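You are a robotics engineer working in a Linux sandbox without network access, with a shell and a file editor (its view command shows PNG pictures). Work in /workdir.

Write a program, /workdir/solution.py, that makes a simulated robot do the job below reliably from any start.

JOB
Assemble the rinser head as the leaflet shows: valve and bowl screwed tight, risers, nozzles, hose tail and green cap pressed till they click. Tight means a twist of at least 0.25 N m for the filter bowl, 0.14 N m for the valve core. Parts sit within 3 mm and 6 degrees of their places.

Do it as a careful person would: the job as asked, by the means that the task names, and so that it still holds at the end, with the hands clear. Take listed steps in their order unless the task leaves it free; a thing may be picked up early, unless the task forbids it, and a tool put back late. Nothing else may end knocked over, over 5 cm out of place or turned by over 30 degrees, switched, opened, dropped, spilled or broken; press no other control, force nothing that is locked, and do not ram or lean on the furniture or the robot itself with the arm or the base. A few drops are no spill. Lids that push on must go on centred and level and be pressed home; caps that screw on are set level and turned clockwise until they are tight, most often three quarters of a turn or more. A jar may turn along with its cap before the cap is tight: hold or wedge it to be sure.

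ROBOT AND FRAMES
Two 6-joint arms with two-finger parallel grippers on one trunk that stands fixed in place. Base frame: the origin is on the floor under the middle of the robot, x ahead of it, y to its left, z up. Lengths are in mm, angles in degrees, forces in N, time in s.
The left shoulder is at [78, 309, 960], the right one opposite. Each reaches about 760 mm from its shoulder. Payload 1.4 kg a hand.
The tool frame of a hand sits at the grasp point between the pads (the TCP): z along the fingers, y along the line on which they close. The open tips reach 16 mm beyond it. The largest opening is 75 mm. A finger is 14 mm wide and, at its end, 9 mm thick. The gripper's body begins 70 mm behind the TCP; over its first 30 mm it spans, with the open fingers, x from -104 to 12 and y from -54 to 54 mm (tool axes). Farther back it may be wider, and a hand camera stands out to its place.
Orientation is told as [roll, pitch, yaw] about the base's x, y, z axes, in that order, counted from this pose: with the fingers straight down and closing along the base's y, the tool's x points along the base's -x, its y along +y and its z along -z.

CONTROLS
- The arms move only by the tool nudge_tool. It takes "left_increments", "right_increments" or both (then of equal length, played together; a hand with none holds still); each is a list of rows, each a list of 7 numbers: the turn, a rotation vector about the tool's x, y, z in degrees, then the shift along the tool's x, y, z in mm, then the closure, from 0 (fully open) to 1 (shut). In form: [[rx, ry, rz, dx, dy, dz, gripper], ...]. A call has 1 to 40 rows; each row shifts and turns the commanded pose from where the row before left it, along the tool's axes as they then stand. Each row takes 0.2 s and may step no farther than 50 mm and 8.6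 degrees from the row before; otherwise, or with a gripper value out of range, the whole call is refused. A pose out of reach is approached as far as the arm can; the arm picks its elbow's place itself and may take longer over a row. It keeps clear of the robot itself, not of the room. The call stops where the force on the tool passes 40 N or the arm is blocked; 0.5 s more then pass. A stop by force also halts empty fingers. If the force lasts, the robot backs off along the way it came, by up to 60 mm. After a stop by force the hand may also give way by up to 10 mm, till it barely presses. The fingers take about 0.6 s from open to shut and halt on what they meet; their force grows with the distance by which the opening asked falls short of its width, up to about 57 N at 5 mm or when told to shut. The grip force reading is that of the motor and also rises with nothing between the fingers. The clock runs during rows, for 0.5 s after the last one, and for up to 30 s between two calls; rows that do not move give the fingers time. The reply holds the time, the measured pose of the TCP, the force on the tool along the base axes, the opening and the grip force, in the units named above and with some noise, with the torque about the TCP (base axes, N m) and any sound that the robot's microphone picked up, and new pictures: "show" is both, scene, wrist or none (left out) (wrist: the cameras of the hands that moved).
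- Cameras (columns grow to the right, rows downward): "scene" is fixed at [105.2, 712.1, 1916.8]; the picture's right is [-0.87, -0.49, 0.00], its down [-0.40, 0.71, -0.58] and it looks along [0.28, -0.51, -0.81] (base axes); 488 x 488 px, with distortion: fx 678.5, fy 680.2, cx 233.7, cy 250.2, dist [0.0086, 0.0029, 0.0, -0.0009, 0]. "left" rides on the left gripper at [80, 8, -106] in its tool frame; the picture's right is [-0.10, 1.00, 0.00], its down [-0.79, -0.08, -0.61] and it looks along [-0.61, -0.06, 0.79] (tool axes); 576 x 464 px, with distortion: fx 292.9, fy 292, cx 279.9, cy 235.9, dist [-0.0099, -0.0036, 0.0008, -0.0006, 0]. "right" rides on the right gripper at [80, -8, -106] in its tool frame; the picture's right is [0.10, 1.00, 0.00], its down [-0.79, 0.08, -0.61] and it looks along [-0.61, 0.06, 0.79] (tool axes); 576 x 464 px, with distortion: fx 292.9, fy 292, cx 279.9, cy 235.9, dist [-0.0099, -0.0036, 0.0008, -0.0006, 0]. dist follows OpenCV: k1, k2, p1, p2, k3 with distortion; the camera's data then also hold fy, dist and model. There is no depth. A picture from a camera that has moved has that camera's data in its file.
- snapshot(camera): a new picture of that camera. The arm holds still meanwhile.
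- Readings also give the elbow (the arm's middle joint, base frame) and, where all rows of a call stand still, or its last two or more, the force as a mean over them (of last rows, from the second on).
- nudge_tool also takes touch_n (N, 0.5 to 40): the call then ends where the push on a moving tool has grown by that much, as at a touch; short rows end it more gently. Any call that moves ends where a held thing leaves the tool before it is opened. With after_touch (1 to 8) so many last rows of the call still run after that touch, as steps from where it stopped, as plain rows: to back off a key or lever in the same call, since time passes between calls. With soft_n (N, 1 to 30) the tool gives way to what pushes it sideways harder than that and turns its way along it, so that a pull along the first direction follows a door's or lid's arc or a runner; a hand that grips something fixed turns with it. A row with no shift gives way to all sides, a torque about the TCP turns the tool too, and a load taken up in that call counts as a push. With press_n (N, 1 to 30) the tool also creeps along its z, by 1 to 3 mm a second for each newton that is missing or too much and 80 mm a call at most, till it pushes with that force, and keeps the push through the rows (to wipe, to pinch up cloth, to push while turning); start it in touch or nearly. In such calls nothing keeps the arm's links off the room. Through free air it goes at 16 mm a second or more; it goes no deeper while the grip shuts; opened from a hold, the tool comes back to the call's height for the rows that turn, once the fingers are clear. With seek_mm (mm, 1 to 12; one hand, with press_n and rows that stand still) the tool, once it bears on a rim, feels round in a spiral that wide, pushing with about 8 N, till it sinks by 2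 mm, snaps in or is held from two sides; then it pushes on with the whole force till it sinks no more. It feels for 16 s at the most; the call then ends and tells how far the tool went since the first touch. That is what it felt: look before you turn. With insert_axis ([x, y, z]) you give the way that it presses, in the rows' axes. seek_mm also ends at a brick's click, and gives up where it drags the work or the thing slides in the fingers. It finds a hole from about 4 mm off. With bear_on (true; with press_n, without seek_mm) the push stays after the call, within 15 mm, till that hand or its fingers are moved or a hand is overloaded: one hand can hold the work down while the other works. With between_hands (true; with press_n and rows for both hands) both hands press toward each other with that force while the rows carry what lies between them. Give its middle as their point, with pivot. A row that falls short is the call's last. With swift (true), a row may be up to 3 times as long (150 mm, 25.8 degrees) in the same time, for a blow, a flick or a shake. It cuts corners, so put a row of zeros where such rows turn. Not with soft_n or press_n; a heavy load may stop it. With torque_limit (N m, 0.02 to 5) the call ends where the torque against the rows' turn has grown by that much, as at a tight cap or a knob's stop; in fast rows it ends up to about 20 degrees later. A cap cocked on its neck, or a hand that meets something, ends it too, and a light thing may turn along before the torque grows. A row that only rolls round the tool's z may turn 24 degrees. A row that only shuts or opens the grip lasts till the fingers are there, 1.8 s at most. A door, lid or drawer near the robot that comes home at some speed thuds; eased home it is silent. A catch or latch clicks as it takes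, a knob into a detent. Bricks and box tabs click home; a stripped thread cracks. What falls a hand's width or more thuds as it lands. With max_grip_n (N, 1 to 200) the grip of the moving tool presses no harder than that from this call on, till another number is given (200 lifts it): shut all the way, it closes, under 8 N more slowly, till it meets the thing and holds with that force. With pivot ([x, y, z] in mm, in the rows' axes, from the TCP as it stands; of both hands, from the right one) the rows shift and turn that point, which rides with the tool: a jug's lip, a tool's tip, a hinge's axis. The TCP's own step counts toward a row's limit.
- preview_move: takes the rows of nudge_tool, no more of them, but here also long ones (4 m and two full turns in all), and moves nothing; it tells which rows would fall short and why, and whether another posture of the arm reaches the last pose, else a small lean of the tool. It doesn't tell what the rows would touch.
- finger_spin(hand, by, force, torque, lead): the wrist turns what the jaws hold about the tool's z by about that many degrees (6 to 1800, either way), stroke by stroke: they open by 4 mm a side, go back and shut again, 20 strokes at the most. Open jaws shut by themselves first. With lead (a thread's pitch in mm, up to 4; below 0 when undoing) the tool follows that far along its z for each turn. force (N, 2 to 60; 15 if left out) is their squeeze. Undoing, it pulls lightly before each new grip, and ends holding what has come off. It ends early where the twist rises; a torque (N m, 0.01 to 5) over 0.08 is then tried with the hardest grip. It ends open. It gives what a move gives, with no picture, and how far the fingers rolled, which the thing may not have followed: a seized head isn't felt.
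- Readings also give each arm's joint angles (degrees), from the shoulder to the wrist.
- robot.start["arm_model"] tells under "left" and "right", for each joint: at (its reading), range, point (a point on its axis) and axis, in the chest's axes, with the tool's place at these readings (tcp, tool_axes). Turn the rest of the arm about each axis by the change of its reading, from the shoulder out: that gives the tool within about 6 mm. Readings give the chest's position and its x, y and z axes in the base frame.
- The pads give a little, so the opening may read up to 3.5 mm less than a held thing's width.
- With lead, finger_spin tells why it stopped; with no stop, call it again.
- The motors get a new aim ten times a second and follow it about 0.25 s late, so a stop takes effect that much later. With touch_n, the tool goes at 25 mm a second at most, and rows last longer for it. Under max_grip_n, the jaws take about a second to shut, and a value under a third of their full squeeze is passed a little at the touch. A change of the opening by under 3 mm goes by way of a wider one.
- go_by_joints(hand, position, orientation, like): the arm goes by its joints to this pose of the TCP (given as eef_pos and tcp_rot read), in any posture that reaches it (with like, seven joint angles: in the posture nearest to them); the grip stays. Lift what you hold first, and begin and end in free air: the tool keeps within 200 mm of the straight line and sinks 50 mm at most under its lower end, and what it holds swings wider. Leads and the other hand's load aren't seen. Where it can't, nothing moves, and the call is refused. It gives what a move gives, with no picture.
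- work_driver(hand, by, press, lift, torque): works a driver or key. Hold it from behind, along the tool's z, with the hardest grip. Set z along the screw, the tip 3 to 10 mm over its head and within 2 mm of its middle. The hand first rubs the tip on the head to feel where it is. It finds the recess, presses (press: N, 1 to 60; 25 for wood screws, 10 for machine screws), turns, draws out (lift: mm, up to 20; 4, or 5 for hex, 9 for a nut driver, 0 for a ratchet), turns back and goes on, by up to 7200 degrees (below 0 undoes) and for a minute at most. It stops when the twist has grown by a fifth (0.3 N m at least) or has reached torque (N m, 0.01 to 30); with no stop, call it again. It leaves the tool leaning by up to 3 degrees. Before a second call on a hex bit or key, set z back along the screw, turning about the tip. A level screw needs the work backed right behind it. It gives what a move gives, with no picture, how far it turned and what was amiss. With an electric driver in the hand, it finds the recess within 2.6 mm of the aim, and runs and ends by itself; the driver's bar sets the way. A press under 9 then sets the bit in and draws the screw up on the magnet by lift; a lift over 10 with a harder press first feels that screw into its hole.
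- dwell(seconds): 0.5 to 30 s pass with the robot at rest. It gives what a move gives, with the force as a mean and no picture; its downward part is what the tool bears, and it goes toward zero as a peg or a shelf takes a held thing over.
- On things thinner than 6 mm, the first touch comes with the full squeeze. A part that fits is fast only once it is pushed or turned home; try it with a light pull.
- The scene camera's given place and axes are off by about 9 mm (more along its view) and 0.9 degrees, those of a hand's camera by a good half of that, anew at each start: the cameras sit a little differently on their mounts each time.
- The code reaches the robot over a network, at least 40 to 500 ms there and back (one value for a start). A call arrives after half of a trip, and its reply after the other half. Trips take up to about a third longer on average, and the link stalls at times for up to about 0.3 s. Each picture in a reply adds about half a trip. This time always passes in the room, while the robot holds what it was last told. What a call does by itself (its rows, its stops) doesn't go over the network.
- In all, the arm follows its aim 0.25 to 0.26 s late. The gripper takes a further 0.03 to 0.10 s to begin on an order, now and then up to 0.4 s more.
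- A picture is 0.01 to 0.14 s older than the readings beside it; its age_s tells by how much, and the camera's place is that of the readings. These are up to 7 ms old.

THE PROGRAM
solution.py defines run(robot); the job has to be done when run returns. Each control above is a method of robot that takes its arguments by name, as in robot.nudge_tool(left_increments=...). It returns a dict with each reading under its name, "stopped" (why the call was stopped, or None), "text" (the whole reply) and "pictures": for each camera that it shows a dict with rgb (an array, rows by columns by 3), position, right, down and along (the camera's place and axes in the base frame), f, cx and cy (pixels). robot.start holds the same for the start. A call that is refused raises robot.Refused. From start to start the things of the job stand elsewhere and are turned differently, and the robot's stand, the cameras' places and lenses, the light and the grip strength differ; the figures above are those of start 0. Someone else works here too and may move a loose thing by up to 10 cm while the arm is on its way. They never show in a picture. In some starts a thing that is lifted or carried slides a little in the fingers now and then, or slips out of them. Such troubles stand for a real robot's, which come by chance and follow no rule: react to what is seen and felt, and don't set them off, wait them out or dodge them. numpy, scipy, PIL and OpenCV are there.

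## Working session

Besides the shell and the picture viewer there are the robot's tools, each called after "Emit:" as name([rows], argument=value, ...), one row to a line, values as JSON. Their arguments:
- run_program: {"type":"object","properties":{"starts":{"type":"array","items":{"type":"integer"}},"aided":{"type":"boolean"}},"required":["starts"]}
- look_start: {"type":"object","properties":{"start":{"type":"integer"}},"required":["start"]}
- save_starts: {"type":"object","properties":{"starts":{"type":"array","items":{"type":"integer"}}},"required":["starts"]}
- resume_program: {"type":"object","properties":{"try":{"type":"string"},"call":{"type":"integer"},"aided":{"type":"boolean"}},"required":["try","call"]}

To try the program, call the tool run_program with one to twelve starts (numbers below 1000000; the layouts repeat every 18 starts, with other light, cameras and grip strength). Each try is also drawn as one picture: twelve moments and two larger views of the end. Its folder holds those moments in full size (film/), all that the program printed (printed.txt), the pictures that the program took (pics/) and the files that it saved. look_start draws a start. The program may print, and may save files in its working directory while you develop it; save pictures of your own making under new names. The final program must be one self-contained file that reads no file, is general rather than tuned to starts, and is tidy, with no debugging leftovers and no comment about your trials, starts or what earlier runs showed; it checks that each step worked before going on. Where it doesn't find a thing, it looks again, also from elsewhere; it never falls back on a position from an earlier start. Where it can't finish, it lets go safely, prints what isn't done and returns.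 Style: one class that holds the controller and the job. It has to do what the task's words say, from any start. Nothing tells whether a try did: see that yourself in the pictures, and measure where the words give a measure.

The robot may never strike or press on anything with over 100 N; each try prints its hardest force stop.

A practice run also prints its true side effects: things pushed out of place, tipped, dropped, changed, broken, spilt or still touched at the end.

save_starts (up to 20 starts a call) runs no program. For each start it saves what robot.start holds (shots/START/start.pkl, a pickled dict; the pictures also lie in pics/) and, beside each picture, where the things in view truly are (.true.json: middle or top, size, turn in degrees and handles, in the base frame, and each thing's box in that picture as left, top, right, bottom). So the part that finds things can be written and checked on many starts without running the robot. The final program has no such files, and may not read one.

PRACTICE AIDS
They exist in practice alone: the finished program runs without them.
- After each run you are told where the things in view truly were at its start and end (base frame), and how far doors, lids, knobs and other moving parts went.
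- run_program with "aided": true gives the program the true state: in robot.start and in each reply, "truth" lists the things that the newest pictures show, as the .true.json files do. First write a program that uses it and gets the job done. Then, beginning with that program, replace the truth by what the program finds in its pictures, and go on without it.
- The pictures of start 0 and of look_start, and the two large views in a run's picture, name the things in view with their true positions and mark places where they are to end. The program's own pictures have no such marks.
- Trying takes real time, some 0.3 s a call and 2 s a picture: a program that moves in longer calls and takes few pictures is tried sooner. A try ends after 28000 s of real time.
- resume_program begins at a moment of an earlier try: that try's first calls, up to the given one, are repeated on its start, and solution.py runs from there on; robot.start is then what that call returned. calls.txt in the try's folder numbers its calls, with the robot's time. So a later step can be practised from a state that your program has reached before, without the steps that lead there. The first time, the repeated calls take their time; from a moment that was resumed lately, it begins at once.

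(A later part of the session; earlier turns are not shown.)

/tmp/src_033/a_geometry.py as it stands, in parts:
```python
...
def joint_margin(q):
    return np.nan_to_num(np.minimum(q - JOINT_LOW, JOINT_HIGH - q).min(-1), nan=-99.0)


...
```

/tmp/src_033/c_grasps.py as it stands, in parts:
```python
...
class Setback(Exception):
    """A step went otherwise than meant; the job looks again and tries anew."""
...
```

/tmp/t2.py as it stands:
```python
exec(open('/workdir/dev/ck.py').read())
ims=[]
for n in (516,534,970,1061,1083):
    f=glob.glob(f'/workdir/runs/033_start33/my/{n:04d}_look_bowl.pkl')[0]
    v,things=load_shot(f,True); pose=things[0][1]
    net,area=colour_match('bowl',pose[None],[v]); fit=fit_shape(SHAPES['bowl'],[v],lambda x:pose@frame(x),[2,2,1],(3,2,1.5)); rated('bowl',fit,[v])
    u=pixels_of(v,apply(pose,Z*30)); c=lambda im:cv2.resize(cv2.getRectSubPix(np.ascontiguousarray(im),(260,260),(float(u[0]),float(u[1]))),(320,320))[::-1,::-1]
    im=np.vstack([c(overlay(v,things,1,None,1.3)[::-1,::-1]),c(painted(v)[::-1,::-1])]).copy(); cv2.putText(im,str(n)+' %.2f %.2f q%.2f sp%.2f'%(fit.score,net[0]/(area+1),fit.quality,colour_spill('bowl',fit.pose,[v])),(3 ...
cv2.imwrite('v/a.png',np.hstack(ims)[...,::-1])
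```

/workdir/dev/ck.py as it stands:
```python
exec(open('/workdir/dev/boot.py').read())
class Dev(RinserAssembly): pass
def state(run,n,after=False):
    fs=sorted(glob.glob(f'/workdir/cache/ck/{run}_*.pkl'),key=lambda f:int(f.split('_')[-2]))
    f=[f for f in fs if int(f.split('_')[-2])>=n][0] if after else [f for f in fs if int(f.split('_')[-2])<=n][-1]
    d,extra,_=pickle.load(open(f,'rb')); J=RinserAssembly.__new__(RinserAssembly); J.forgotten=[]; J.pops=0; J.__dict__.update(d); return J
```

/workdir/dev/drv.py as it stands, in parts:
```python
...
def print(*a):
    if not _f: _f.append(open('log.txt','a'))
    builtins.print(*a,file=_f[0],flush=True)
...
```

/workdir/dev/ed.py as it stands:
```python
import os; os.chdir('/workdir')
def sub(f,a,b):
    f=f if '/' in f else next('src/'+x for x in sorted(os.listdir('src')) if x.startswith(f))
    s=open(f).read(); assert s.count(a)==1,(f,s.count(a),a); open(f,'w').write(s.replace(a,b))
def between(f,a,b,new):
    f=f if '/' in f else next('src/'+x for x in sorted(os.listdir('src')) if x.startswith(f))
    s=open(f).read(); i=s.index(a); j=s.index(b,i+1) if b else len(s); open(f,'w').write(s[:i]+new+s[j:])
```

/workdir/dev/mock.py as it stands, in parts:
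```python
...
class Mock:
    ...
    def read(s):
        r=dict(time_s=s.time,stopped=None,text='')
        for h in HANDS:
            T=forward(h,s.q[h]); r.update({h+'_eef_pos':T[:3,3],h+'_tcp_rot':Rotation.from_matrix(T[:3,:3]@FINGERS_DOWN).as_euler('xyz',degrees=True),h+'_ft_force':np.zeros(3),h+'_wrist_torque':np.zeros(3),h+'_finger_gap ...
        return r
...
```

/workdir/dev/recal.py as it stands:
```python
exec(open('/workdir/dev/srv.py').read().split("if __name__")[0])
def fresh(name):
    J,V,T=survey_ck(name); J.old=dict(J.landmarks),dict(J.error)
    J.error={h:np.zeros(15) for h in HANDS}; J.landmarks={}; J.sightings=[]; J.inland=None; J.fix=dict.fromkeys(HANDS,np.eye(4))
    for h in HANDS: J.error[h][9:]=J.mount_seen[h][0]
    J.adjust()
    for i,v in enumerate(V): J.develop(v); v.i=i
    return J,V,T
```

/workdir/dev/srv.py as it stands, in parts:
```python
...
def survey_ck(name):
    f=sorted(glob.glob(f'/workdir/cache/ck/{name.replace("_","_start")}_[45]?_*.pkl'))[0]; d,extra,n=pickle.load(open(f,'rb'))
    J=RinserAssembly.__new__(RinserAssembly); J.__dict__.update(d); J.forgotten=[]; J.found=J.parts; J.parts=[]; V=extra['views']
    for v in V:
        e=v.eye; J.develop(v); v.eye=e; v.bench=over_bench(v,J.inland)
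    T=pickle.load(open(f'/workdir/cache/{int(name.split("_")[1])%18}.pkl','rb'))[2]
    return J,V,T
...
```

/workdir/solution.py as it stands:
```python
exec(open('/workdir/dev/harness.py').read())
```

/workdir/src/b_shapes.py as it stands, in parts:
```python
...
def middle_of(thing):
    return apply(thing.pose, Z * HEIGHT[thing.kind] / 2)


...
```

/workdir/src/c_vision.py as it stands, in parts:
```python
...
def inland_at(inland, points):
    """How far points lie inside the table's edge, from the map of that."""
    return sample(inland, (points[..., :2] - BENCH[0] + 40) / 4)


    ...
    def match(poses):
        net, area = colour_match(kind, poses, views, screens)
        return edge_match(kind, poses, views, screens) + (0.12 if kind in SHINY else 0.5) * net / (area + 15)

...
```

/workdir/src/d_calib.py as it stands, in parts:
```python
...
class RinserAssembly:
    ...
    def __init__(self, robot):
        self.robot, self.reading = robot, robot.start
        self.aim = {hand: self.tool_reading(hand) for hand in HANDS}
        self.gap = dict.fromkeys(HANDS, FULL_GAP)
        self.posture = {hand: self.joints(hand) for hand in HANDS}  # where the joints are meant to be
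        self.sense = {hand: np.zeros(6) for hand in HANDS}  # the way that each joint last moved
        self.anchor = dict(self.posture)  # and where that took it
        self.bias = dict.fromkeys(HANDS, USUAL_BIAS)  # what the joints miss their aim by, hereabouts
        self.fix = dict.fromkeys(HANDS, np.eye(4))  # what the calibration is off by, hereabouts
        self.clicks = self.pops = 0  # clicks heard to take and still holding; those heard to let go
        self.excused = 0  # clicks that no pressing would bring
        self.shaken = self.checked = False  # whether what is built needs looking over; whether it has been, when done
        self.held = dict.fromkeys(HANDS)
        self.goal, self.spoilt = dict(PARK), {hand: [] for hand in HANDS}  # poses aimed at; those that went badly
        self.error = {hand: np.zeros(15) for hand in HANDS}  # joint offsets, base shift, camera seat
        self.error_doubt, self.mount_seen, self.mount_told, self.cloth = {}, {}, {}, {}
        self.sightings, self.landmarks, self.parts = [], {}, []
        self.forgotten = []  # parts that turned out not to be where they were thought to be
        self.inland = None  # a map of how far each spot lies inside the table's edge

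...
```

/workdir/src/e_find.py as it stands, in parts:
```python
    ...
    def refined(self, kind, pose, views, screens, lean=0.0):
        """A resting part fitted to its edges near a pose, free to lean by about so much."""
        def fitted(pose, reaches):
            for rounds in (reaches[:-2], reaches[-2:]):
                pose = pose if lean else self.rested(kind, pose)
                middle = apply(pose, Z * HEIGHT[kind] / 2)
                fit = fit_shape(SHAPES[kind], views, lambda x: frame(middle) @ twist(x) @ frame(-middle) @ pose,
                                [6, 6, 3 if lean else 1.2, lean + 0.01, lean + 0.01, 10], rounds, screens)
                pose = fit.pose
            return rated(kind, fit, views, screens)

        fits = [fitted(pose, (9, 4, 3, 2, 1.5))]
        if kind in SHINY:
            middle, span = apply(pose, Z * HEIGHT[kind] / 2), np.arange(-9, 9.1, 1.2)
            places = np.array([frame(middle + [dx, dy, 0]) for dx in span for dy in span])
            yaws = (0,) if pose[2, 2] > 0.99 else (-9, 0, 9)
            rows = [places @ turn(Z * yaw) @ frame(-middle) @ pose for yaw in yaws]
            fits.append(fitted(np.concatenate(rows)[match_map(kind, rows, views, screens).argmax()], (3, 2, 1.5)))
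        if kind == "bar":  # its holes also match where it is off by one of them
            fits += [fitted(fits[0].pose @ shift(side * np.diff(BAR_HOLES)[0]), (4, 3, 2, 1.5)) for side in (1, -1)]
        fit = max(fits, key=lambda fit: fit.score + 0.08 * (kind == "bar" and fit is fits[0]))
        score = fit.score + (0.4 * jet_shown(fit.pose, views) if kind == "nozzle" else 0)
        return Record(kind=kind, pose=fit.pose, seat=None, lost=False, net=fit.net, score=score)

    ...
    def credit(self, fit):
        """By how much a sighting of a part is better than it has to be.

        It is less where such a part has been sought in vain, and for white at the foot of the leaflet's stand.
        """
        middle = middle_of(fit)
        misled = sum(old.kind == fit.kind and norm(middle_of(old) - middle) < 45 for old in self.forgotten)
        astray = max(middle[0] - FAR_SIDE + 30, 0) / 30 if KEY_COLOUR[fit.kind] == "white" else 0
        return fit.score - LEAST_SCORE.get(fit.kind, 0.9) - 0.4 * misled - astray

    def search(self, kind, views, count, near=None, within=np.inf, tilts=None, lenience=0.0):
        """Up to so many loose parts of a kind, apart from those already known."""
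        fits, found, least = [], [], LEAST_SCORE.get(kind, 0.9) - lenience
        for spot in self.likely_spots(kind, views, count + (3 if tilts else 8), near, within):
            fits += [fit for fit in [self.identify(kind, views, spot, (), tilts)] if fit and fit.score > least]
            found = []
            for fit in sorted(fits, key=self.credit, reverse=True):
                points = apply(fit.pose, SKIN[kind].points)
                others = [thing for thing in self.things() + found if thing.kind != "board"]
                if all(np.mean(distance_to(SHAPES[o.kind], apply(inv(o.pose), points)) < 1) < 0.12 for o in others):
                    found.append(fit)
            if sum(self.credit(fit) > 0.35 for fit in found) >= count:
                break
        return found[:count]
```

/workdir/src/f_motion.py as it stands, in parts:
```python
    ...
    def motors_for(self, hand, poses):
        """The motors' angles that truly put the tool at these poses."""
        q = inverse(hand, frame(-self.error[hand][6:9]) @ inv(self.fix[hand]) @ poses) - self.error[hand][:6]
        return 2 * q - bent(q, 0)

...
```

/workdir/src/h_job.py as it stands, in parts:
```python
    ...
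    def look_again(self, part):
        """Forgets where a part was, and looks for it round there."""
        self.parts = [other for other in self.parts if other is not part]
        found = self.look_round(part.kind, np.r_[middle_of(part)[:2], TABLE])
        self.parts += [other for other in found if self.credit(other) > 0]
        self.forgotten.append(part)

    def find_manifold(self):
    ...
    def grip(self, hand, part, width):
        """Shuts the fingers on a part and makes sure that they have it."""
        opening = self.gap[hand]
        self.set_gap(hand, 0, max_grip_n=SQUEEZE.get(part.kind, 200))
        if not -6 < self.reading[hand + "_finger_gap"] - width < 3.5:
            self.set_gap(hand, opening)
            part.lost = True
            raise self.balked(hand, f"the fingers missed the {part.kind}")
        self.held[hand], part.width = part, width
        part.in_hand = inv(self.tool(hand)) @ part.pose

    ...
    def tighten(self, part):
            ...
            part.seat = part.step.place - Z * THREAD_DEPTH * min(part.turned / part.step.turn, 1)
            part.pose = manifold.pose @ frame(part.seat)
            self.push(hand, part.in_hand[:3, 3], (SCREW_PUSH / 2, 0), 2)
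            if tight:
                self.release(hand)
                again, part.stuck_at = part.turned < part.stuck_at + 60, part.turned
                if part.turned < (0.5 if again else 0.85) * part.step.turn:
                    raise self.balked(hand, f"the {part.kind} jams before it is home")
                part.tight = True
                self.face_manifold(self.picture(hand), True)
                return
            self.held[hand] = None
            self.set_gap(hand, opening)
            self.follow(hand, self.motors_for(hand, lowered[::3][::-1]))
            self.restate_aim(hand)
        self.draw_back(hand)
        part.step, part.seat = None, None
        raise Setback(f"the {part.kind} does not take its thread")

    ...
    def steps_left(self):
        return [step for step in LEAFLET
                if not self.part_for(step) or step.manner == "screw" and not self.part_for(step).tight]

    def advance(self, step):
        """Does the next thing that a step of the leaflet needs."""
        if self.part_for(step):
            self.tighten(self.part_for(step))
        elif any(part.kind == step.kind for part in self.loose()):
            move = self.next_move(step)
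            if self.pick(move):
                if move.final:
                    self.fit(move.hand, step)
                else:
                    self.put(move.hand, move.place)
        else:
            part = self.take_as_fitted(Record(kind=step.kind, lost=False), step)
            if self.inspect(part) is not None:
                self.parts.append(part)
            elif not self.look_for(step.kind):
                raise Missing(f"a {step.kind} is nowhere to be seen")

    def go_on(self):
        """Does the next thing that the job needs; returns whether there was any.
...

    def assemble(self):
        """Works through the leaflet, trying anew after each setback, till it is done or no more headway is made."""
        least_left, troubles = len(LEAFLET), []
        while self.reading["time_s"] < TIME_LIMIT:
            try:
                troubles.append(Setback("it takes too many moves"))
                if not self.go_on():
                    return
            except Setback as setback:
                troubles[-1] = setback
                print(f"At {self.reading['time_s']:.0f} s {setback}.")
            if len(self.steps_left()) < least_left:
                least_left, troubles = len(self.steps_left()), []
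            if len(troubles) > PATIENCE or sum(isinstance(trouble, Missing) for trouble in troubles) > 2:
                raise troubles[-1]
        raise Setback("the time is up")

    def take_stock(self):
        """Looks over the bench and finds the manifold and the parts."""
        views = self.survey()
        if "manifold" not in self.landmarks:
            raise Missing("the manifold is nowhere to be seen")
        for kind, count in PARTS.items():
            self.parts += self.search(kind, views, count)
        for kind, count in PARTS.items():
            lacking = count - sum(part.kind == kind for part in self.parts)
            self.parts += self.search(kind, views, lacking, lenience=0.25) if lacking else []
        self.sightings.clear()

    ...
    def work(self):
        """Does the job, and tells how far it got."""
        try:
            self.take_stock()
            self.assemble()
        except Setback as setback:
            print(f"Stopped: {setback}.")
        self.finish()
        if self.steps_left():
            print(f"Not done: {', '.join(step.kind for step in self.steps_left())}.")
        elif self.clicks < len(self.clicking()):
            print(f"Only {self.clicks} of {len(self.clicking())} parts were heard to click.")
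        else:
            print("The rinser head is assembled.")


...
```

View /workdir/v/a.png

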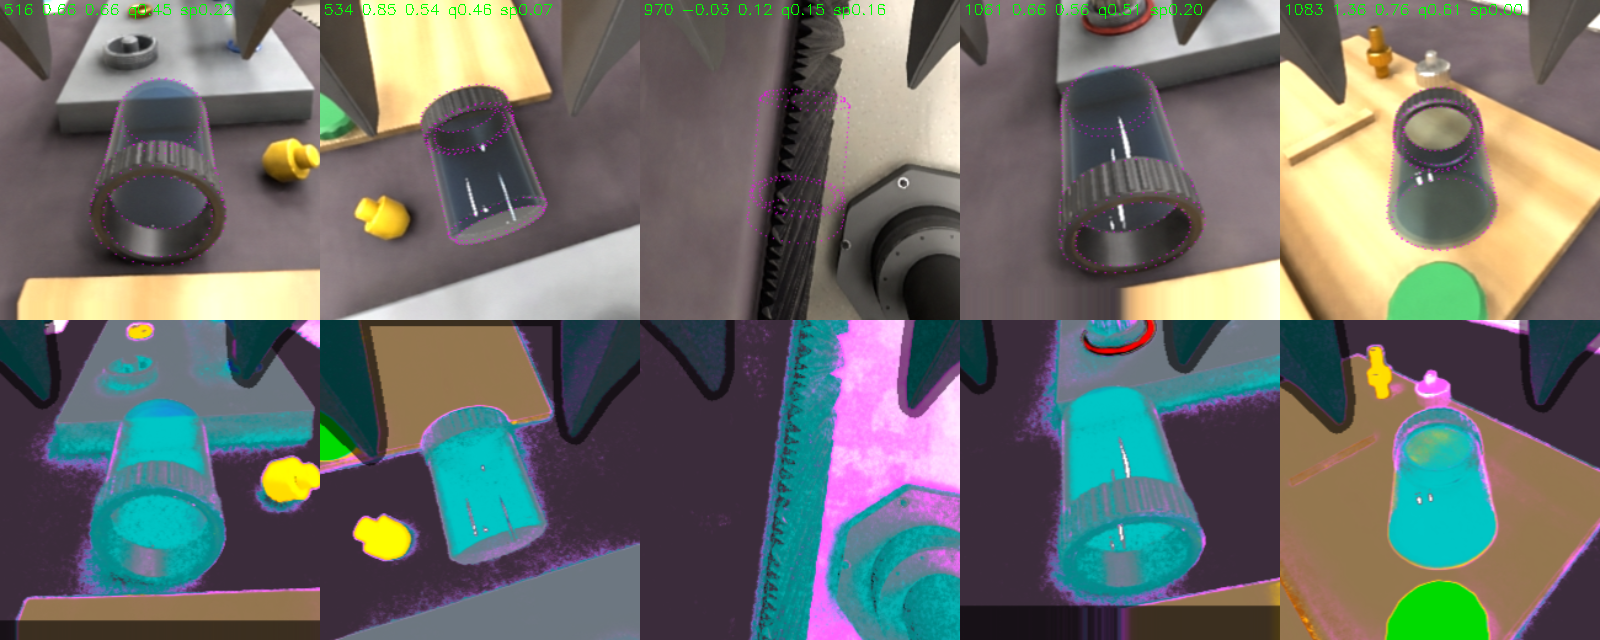

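```bash
cd /workdir; export OMP_NUM_THREADS=1 OPENBLAS_NUM_THREADS=1; grep -h "finger_gap" runs/033_start33/pics/52[4-7]*.json | head -2; python3 - <<'EOF'
exec(open('/workdir/dev/ed.py').read())
sub('h_','''        if not -6 < self.reading[hand + "_finger_gap"] - width < 3.5:
''','''        gap = self.reading[hand + "_finger_gap"]
        part.felt |= gap > 3
        if not min(width, 2 * RADIUS[part.kind]) - 6.5 < gap < width + 3.5:
''')
sub('h_','''        self.forgotten.append(part)
''','''        self.phantoms += [] if part.felt else [part]
''')
sub('h_','Record(kind=step.kind, lost=False)','Record(kind=step.kind, lost=False, felt=True)')
sub('d_','self.forgotten = []  # parts that turned out not to be where they were thought to be','self.phantoms = []  # parts that were seen once, but never felt, and then turned out not to be there')
sub('e_','seat=None, lost=False, net','seat=None, lost=False, felt=False, net')
between('e_','''        It is less where such a part''','    def search(','''        It is less where such a part has been sought in vain, and by things of its colour: the foot of the leaflet's
        stand and the table's skirt.
        """
        middle = middle_of(fit)
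        misled = sum(old.kind == fit.kind and norm(middle_of(old) - middle) < 45 for old in self.phantoms)
        astray = {"white": middle[0] - FAR_SIDE + 30, "glass": 30 - inland_at(self.inland, middle[None])[0]}
        doubt = 0.3 * misled + max(astray.get(KEY_COLOUR[fit.kind], 0), 0) / 30
        return fit.score - LEAST_SCORE.get(fit.kind, 0.9) - doubt

''')
sub('dev/srv.py','J.forgotten=[];','J.phantoms=[];'); sub('dev/ck.py','J.forgotten=[];','J.phantoms=[];')
EOF
python3 dev/lint.py; grep -v "bearings True\|## track\|arrive" runs/033_start46/log.txt | awk '/MOVE nozzle right final/{c++} c==2' | cut -c1-150 | sed 's/drive<//; s/ g=[0-9./]*//' | head -48
```

```text
unused globals []
undefined attrs set() unused {'work'}
long [] lines 2426
MOVE nozzle right final -8 > -8 cost 9 t 650.8
  ## held nozzle err [ 3.2  1.  -2.5] tilt 0.4/3 yaw -178.0  d [-0.2  0.7 -0.6 -0.1] q 0.78 s 1.66
  ## held nozzle err [ 0.1  4.1 -2.4] tilt 0.2/3 yaw -108.0 [72.8 42.4 88.9] d [ 0.  -0.1  0.   0. ] q 0.73 s 1.66
  seat [-0.5 -0.6  0.1]
  ## held nozzle err [ 2.   3.  -2.6] tilt 0.1/2 yaw -108.0 [70.9 43.5 74.9] d [ 0.  -0.  -0.   0.2] q 0.74 s 1.67
  seat [-0.7 -0.1  0.3]
[370] 715.7 push r2  F=[-1.9, 1.4, 10.2] heard: pop, pop
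  TRY nozzle False n 4 [-0.5 -0.3 4.2] [0.8 -0.2 1.] low 8:[0. -0. -3.5] press 18.0 [-1.7 -4.7 5.] clicks 1
  ## held nozzle err [ 0.5  3.4 -3.5] tilt 0.7/2 yaw -108.0 [75.  42.8 90.9] d [-0.2 -0.2  0.1 -0.2] q 0.68 s 1.59
  seat [-0.9 -0.7  0.2]
  ## held nozzle err [ 2.   3.3 -2.2] tilt 0.3/1 yaw -108.0 [72.3 43.3 73.9] d [ 0.2 -0.  -0.2  0.2] q 0.76 s 1.68
  seat [-0.9 -0.6  0.2]
[387] 746.1 lower r2  F=[1.4, 0.6, 1.9] heard: snap
[388] 747.4 push r2  F=[-1.4, 0.1, 4.5] heard: pop
  TRY nozzle False n 3 [-0.6 -0.3 4.3] [1.5 0.6 3.3] low 4:[-1.  0.6 -5.9] press 18.0 [-1.8 -4.4 4.2] clicks 1
  ## held nozzle err [ 3.5  2.2 -3.6] tilt 0.9/2 yaw -178.0 [75.3 44.2 89.9] d [-0.  -0.   0.1 -0.1] q 0.75 s 1.63
  seat [-0.7 -0.6 -0.5]
  ## held nozzle err [ 3.1  1.1 -1.9] tilt 0.1/1 yaw -178.0 [72.7 46.1 71.9] d [ 0.  -0.  -0.1  0.1] q 0.70 s 1.61
  seat [-0.9 -0.6 -0.6]
[405] 779.5 dip r11  F=[2.0, 1.4, 2.6] heard: snap
[408] 783.3 push r2  F=[-2.1, 0.3, 2.7] heard: pop
  TRY nozzle False n 2 [0.1 -1.  6.1] [-1.9 0.5 -2.] low 4:[0.5 0.1 -0.2] press 18.0 [-4. -2.2 4.7] clicks 1
[422] 808.7 lower r2  F=[1.8, 0.8, 3.0] heard: snap
[423] 810.0 push r2  F=[2.1, 1.4, 6.6] heard: pop
  TRY nozzle False n 4 [0.5 -0.  6.9] [-0.1 -0.1 -1.1] low 2:[0. -0.1 -1.3] press 18.0 [-2.2 -0.4 4.7] clicks 1
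  ## held nozzle err [-0.6  4.2 -3.1] tilt 0.4/1 yaw -107.0 [72.8 42.4 88.9] d [-0.1 -0.   0.1 -0.3] q 0.73 s 1.65
  seat [-0.9 -0.4  0.2]
  ## held nozzle err [ 2.4  2.8 -2.3] tilt 0.5/0 yaw -108.0 [71.1 44.9 74.9] d [ 0.1 -0.  -0.1  0.2] q 0.75 s 1.68
  seat [-1.  -0.3  0.3]
[440] 840.8 dip r11  F=[-0.2, 0.5, 3.2] heard: snap
[443] 844.5 push r2  F=[-1.6, -0.4, 4.5] heard: pop
  TRY nozzle False n 2 [-0.5 -0.3 7.1] [0.4 -0.9 -2.3] low 4:[0.  1.1 -0.2] press 18.0 [-0.7 -3.8 4.6] clicks 1
[456] 866.3 lower r2  F=[2.2, 1.1, 3.5] heard: snap
[457] 867.7 push r2  F=[4.2, 1.9, 5.1] heard: pop
  TRY nozzle False n 2 [-0.  0.4 7.4] [1.3 -0.3 1.6] low 4:[-0.2 0.2 -3.7] press 18.0 [-1.1 -4.1 4.6] clicks 1
  ## held nozzle err [ 1.7  3.5 -3.5] tilt 0.1/1 yaw -137.0 [71.1 44.9 89.9] d [-0.  -0.  -0.  -0.1] q 0.73 s 1.62
  seat [-0.9 -0.1  0.1]
  ## held nozzle err [ 2.4  2.1 -1.3] tilt 0.3/0 yaw -138.0 [71.9 45.5 72.9] d [0.  0.  0.  0.1] q 0.73 s 1.65
  seat [-1.  -0.2 -0.1]
[476] 902.6 dip r11  F=[2.4, 0.0, 2.5] heard: snap
[479] 906.4 push r2  F=[3.8, 1.8, 6.2] heard: pop
  TRY nozzle False n 4 [0.6 -0.2 6.3] [-0.1 -0.3 -1.8] low 4:[-0.1 1.4 -0.1] press 18.0 [-3.2 -2.6 5.1] clicks 1
  TRY nozzle True n 4 [0.7 0.4 4.9] [0.2 0.8 0.4] low 8:[-0.1 0.1 -4.4] press 18.0 [-2.5 0.8 -1.2] clicks 1
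  ## FITTED nozzle err [ 1.5  2.5 -1.3] tilt 0.0/1 yaw -137.0 [74.1 45.8 54.9] rise 1.6 clicks 1
CHECKPOINT step 4 call 507
MOVE nozzle left to [454.  -4. 749.] -30 > -30 cost 19 t 951.3
  bearings False [0. 0. 0.]
  ## held nozzle err [ 1.  -3.  -2.2] tilt 2.6/1 yaw -136.0  d [-0.1 -0.3  2.8  1.9] q 0.55 s 1.30grep: runs/033_start33/pics/52[4-7]*.json: No such file or directory
```

```bash
cd /workdir; sed -n 36,170p src/a_geometry.py; sed -n 1,17p src/b_shapes.py; sed -n 76,215p src/b_shapes.py | grep -n '#\|"""\|^[A-Z_]* *=' 
```

```text
def turn(vector):
    return frame(axes=cv2.Rodrigues(np.radians(np.array(vector, float)))[0])


def shift(x=0.0, y=0.0, z=0.0):
    return frame((x, y, z))


def twist(step):
    """The frame shifted by step[:3] and turned by the rotation vector step[3:]."""
    return frame(step[:3]) @ turn(step[3:])


def untwist(pose):
    return np.r_[pose[:3, 3], Rotation.from_matrix(pose[:3, :3]).as_rotvec(degrees=True)]


def planar(x, y, z, yaw):
    return shift(x, y, z) @ turn(Z * yaw)


def apply(pose, points):
    return np.asarray(points, float) @ pose[:3, :3].T + pose[:3, 3]


def heading(v):
    return np.degrees(np.arctan2(v[1], v[0]))


def angle_between(a, b):
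    return np.degrees(np.arccos(np.clip(unit(a) @ unit(b), -1, 1)))


def ring(count):
    a = np.arange(count) * 2 * np.pi / count
    return np.c_[np.cos(a), np.sin(a), np.zeros(count)]


# ---------------------------------------------------------------- the arms

SIDE = {"left": -1, "right": 1}
SHOULDER = {hand: np.array([60.0, -300.0 * SIDE[hand], 960.0]) for hand in HANDS}
UPPER_ARM, FOREARM, ELBOW_STEP, WRIST_LINK, SHOULDER_STEP = 264.0, 245.0, 60.0, 74.0, 20.0
WRIST_TO_TCP = np.array([44.4, 0.0, 166.2])
JOINT_LOW = np.array([-148.0, -88, 30, -88, 2, -118])
JOINT_HIGH = np.array([173.0, 118, 175, 88, 178, 118])
JOINT_LAG = np.array([0.25, 0.75, 0.55, 0.37, 0.43, 0.4])  # how far friction keeps a joint from its aim
CREEP_SHARE = np.array([1, 1, 0.6, 0.6, 0.95, 1])  # how much of that is made up for at first, in small moves
BACKLASH = np.array([0.16, 0.06, 0.02, 0.01, 0.03, 0.05])
USUAL_BIAS = np.array([0, -0.2, 0, 0, 0, 0])
STIFFNESS = np.array([80, 80, 80, 10, 10, 10]) * 1000 * np.radians(1) ** 2  # N mm of work per square degree
JOINT_PLAY = np.array([0.1, 0.1, 0.05, 0.1, 0.18, 0.1])  # what is left unknown of a joint's angle


def forward(hand, q):
    side = SIDE[hand]
    pitch = np.radians(np.cumsum(q[1:4]))
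    sin, cos = np.sin(pitch), np.cos(pitch)
    out = SHOULDER_STEP + UPPER_ARM * sin[0] + FOREARM * sin[1] - ELBOW_STEP * cos[1] + WRIST_LINK * sin[2]
    up = UPPER_ARM * cos[0] + FOREARM * cos[1] + ELBOW_STEP * sin[1] + WRIST_LINK * cos[2]
    wrist = planar(*SHOULDER[hand], side * q[0]) @ shift(out, 0, up) @ turn(Y * sum(q[1:4]))
    return wrist @ turn(X * side * (q[4] - 90)) @ turn(Z * side * q[5]) @ frame(WRIST_TO_TCP)


def inverse(hand, pose):
    """Joint angles for one pose or a stack of poses; NaN where out of reach."""
    side, axes = SIDE[hand], pose[..., :3, :3]
    wrist = pose[..., :3, 3] - SHOULDER[hand] - axes @ WRIST_TO_TCP
    swing = np.arctan2(wrist[..., 1], wrist[..., 0])
    sin, cos = np.sin(swing)[..., None], np.cos(swing)[..., None]
    ahead = cos * axes[..., 0, :] + sin * axes[..., 1, :]
    aside = cos * axes[..., 1, :] - sin * axes[..., 0, :]
    pitch = np.arctan2(ahead[..., 2], axes[..., 2, 2]) % (2 * np.pi)
    out = np.hypot(wrist[..., 0], wrist[..., 1]) - SHOULDER_STEP - WRIST_LINK * np.sin(pitch)
    up = wrist[..., 2] - WRIST_LINK * np.cos(pitch)
    lower = np.hypot(FOREARM, ELBOW_STEP)
    stretch = (out ** 2 + up ** 2 - UPPER_ARM ** 2 - lower ** 2) / (2 * UPPER_ARM * lower)
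    bend = np.arccos(np.where(np.abs(stretch) <= 1, stretch, np.nan))
    shoulder = np.arctan2(out, up) - np.arctan2(lower * np.sin(bend), UPPER_ARM + lower * np.cos(bend))
    elbow = bend + np.arctan2(ELBOW_STEP, FOREARM)
    yaw = np.pi / 2 - side * np.arcsin(np.clip(aside[..., 2], -1, 1))
    roll = side * np.arctan2(aside[..., 0], aside[..., 1])
    return np.degrees(np.stack([side * swing, shoulder, elbow, pitch - shoulder - elbow, yaw, roll], -1))


def joint_margin(q):
    return np.nan_to_num(np.minimum(q - JOINT_LOW, JOINT_HIGH - q).min(-1), nan=-99.0)


def tool_pose(place, azimuth, lean=0.0, roll=0.0):
    """The fingers point down, their tips leaning toward the azimuth; the camera is behind them at roll 0."""
    return planar(*place, azimuth) @ turn(-Y * lean) @ frame(axes=FINGERS_DOWN) @ turn(Z * roll)


def slopes_of(function, count, step=0.01):
    """The value of a vector function at zero, and its derivatives there."""
    value = function(np.zeros(count))
    return value, np.stack([function(step * way) - value for way in np.eye(count)], 1) / step


def bent(q, lag):
    """The links' angles for the motors' angles q, which trail their aim by lag: sag under gravity, and backlash."""
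    r, sag = np.radians(q), np.zeros(np.shape(q))
    sag[..., 1], sag[..., 2] = 0.59 * np.sin(r[..., 1]) - 0.49, 0.44
    sag[..., 3] = 0.92 * np.sin(r[..., 1:4].sum(-1)) - 0.14 * np.cos(r[..., 5]) - 0.27
    sag[..., 4] = 0.61 * np.cos(r[..., 4]) + 0.17 * np.sin(r[..., 5])
    return q + sag - BACKLASH * np.tanh(2 * np.nan_to_num(lag) / JOINT_LAG)


def true_forward(hand, q, error):
    """The tool's pose for an arm whose error holds six joint offsets and a shift of its base."""
    return frame(error[6:9]) @ forward(hand, q + error[:6])


def error_prior(hand):
    """Information on an arm's error: it turns the tool by degrees, but shifts it by little."""
    q = inverse(hand, tool_pose(SHOULDER[hand] + [320, 0, -40], 0))
    slopes = slopes_of(lambda error: true_forward(hand, q, error)[:3, 3], 9)[1]
    return slopes.T @ slopes / 2.0 ** 2 + np.diag(np.array([0.7, 0.35, 0.25, 2.8, 2.5, 2.5, 14, 4, 1.2]) ** -2)


# ---------------------------------------------------------------- the shapes of things

TABLE = 740.0
BENCH = np.array([[300.0, -480.0], [750.0, 520.0]])  # the stretch that the arms reach, as far as it is table
FAR_SIDE = 700.0  # the leaflet's stand may begin here


def block(colour, size, at):
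    """A box whose underside has its middle at the given point."""
    half = np.array(size) / 2
    return Record(colour=colour, half=half, middle=at + half * Z, radii=None)


def drum(colour, low, high, radii, bore=0.0, at=(0.0, 0.0)):
    """An upright cylinder or cone, with a bore; with no height it is only a mark on a face."""
    radii = np.ones(2) * radii
    half = np.array([radii.max(), radii.max(), (high - low) / 2])
2:    """Signed distance from points, given in the shape's own frame, to its surface."""
23:    """Yields runs of points on the edges of a solid as seen from the eye, their tangents, and the ways into it."""
61:    """The visible edges of a shape: points, tangents, the ways into their solid, and its colour."""
69:    """About so many points spread over a shape's surface, with normals scaled by area, and colours."""
102:    """The corners of a solid, a round one taken as a polygon."""
109:    """Points along the edges of a shape, among them those that it can rest on."""
114:SKIN = {kind: skin_of(SHAPES[kind], 200) for kind in PARTS}
115:CORNERS = {kind: corners_of(SHAPES[kind]) for kind in PARTS}
116:BULK = {kind: np.vstack([CORNERS[kind][::3], Z * HEIGHT[kind] / 2]) for kind in PARTS}
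118:# One finger at no opening, in the tool's frame: its outer edge nearest the camera, its inner edge farthest from it.
119:FINGER_OUTER = np.array([[6.8, 2.5, 13.9], [7.2, 7.1, -13.5], [8.5, 21.6, -52.0], [5.8, 23.7, -66.2]])
120:FINGER_INNER = np.array([[4.7, 0.0, 14.5], [-4.4, 0.0, 14.4], [-16.5, -0.2, 0.1], [-45.6, 1.6, -33.2]])
```

```bash
cd /workdir; export OMP_NUM_THREADS=1 OPENBLAS_NUM_THREADS=1; python3 - <<'EOF'
exec(open('/workdir/dev/ed.py').read())
between('h_','    def assemble(self):','    def take_stock','''    def tell(self, news):
        print(f"{self.reading['time_s']:.0f} s: {news}.")

    def assemble(self):
        """Works through the leaflet, trying anew after each setback, till it is done or no more headway is made."""
        least_left, troubles = len(LEAFLET), []
        while self.reading["time_s"] < TIME_LIMIT:
            try:
                troubles.append(Setback("it takes too many moves"))
                if not self.go_on():
                    return
            except (Setback, ValueError) as error:  # the latter is what a fit to a senseless picture ends in
                troubles[-1] = error if isinstance(error, Setback) else Setback(f"a reckoning failed ({error})")
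                self.tell(troubles[-1])
            if len(self.steps_left()) < least_left:
                least_left, troubles = len(self.steps_left()), []
            if len(troubles) > PATIENCE or sum(isinstance(trouble, Missing) for trouble in troubles) > 2:
                raise troubles[-1]
        raise Setback("the time is up")

''')
sub('h_','''                part.tight = True
''','''                part.tight = True
                self.tell(f"the {part.kind} is tight at {max(strains):.2f} N m, after {part.turned:.0f} degrees")
''')
sub('h_','''print("The rinser head is assembled.")''','''print(f"The rinser head is assembled, and all {self.clicks} clicks hold.")''')
sub('h_','''            print(f"Stopped: {setback}.")''','''            self.tell(f"stopping, since {setback}")''')
EOF
cat > dev/build.sh <<'EOF'
cd /workdir; cat src/[a-z]_*.py > solution.py; python3 dev/lint.py solution.py; python3 -m pyflakes solution.py 2>/dev/null; python3 -m pycodestyle --max-line-length=120 solution.py 2>/dev/null | head; md5sum solution.py
EOF
cp solution.py dev/stub.py; sh dev/build.sh; grep -n -B2 -A1 "^# -----\|^    # -----" solution.py | grep -c .; python3 - <<'EOF'
import re
L=open('/workdir/solution.py').read().split('\n')
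for i,l in enumerate(L):
    blanks=0
    while i-1-blanks>=0 and not L[i-1-blanks].strip(): blanks+=1
    if re.match(r'(def|class) ',l) and blanks!=2 and not L[i-1].startswith('#'): print('blank',i+1,blanks,l[:50])
    if l.strip() and blanks>2: print('many',i+1,l[:50])
    if l.startswith('    def ') and blanks!=1: print('meth',i+1,blanks,l[:50])
    if l.lstrip().startswith('# ---'): print(i+1,blanks,l[-40:], '|', repr(L[i+1][:10]), repr(L[i+2][:10]))
EOF
```

```text
unused globals []
undefined attrs set() unused {'work'}
long [] lines 2430
363d2807552e8a01a42d51e4d84360f6  solution.py
74
18 1 --------- frames (4 x 4, mm and degrees) | '' 'X, Y, Z = '
76 2 ------------------------------- the arms | '' 'SIDE = {"l'
187 1 ------------------- the shapes of things | '' 'TABLE = 74'
meth 285 0     def line(a, b):
398 2 and's shape, and the ways to hold a part | '' 'FULL_GAP ='
589 2 ------------------------------- pictures | '' 'def projec'
blank 591 1 def project(view, points):
meth 844 0     def match(poses):
978 2 ------------- the controller and the job | '' 'SIGHT_DOUB'
1006 1 ---------------------------- calibration | '' '    def to'
1156 1 ---------------------- finding the parts | '' '    def th'
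1307 0 --------------------------------- moving | '' '    def mo'
1572 1 ------------------------------- planning | '' '    def re'
1730 1 ---------------- keeping track of things | '' '    def ta'
1895 1 ------------ picking up and putting down | '' '    def wa'
2009 1 -------------------------------- fitting | '' '    def li'
2210 1 ------------------------------- screwing | '' '    def st'
2299 1 -------------------------------- the job | '' '    def lo'
```

```bash
cd /workdir; export OMP_NUM_THREADS=1 OPENBLAS_NUM_THREADS=1; echo >> src/e_find.py; sh dev/build.sh; cat > /tmp/t.py <<'EOF'
exec(open('/workdir/dev/recal.py').read())
J,V,T=survey_ck('033_34'); J.error={h:np.zeros(15) for h in HANDS}; J.landmarks={}; J.sightings=[]; J.inland=None; J.fix=dict.fromkeys(HANDS,np.eye(4)); J.cloth={}; J.mount_seen={}
it=itertools.cycle(V); J.travel=lambda h,g: print('margin',round(float(joint_margin(J.motors_for(h,g)))),end=' ') if len(J.cloth) else None; J.still_view=lambda h:Record(**vars(next(it)))
calls=[0]; c=J.calibrate
def cal(views):
    c(views); calls[0]+=1
    if calls[0]==1: J.sightings[:]=J.sightings[:2]
J.calibrate=cal
J.take_stock(); print(calls,len(J.parts),[(p.kind,middle_of(p).round()) for p in J.parts if not any(t['kind']==p.kind and norm(middle_of(p)-t['centre'])<8 for t in T)],[round(float(J.credit(p)),2) for p in J.parts])
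EOF
time python3 /tmp/t.py; python3 /tmp/t2.py >/dev/null
```

```text
unused globals []
undefined attrs set() unused {'work'}
long [] lines 2431
92952d19d5fae546fcc61f70f63497c1  solution.py
margin 10 margin 29 margin 14 margin 5 margin 29 margin 4 margin 9 margin 6 margin 24 margin 10 margin 0 margin 24 margin -1 margin 4 [2] 13 [] [0.97, 0.94, 0.77, 1.04, 1.0, 0.98, 0.96, 0.84, 0.87, 0.51, 0.84, 0.96, 0.58]
real	0m38.849s
user	0m37.076s
sys	0m1.687s
```

```bash
cd /workdir; md5sum solution.py; wc -l solution.py; head -30 solution.py; ls runs | tail -15
```

```text
92952d19d5fae546fcc61f70f63497c1  solution.py
2431 solution.py
"""Assembles the rinser head with two soft arms and their hand cameras.

The hands first look over the bench. The manifold and the parts board serve as landmarks from which the errors of the
arms and cameras are learnt, and the parts are found by fitting their shapes to the pictures. Then the leaflet is
worked through in its order. Each part is looked at before it is taken, in the fingers, and in its seat; a part that
lies badly is turned up first. Clicks are counted by ear, and the screwed parts are turned till their twist is high
enough. After a setback the program looks again and tries anew.
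"""
import itertools
import re
from types import SimpleNamespace as Record

import cv2
import numpy as np
from scipy.optimize import least_squares
from scipy.spatial.transform import Rotation

# ---------------------------------------------------------------- frames (4 x 4, mm and degrees)

X, Y, Z = np.eye(3)
HANDS = ("left", "right")
FINGERS_DOWN = np.diag([-1.0, 1.0, -1.0])
inv = np.linalg.inv
norm = np.linalg.norm


def unit(v):
    v = np.asarray(v, float)
    return v / np.maximum(norm(v, axis=-1, keepdims=True), 1e-9)

032_start27
032_start28
032_start29
033_start30
033_start31
033_start32
033_start33
033_start34
033_start35
033_start37
033_start41
033_start43
033_start44
033_start45
033_start46
```

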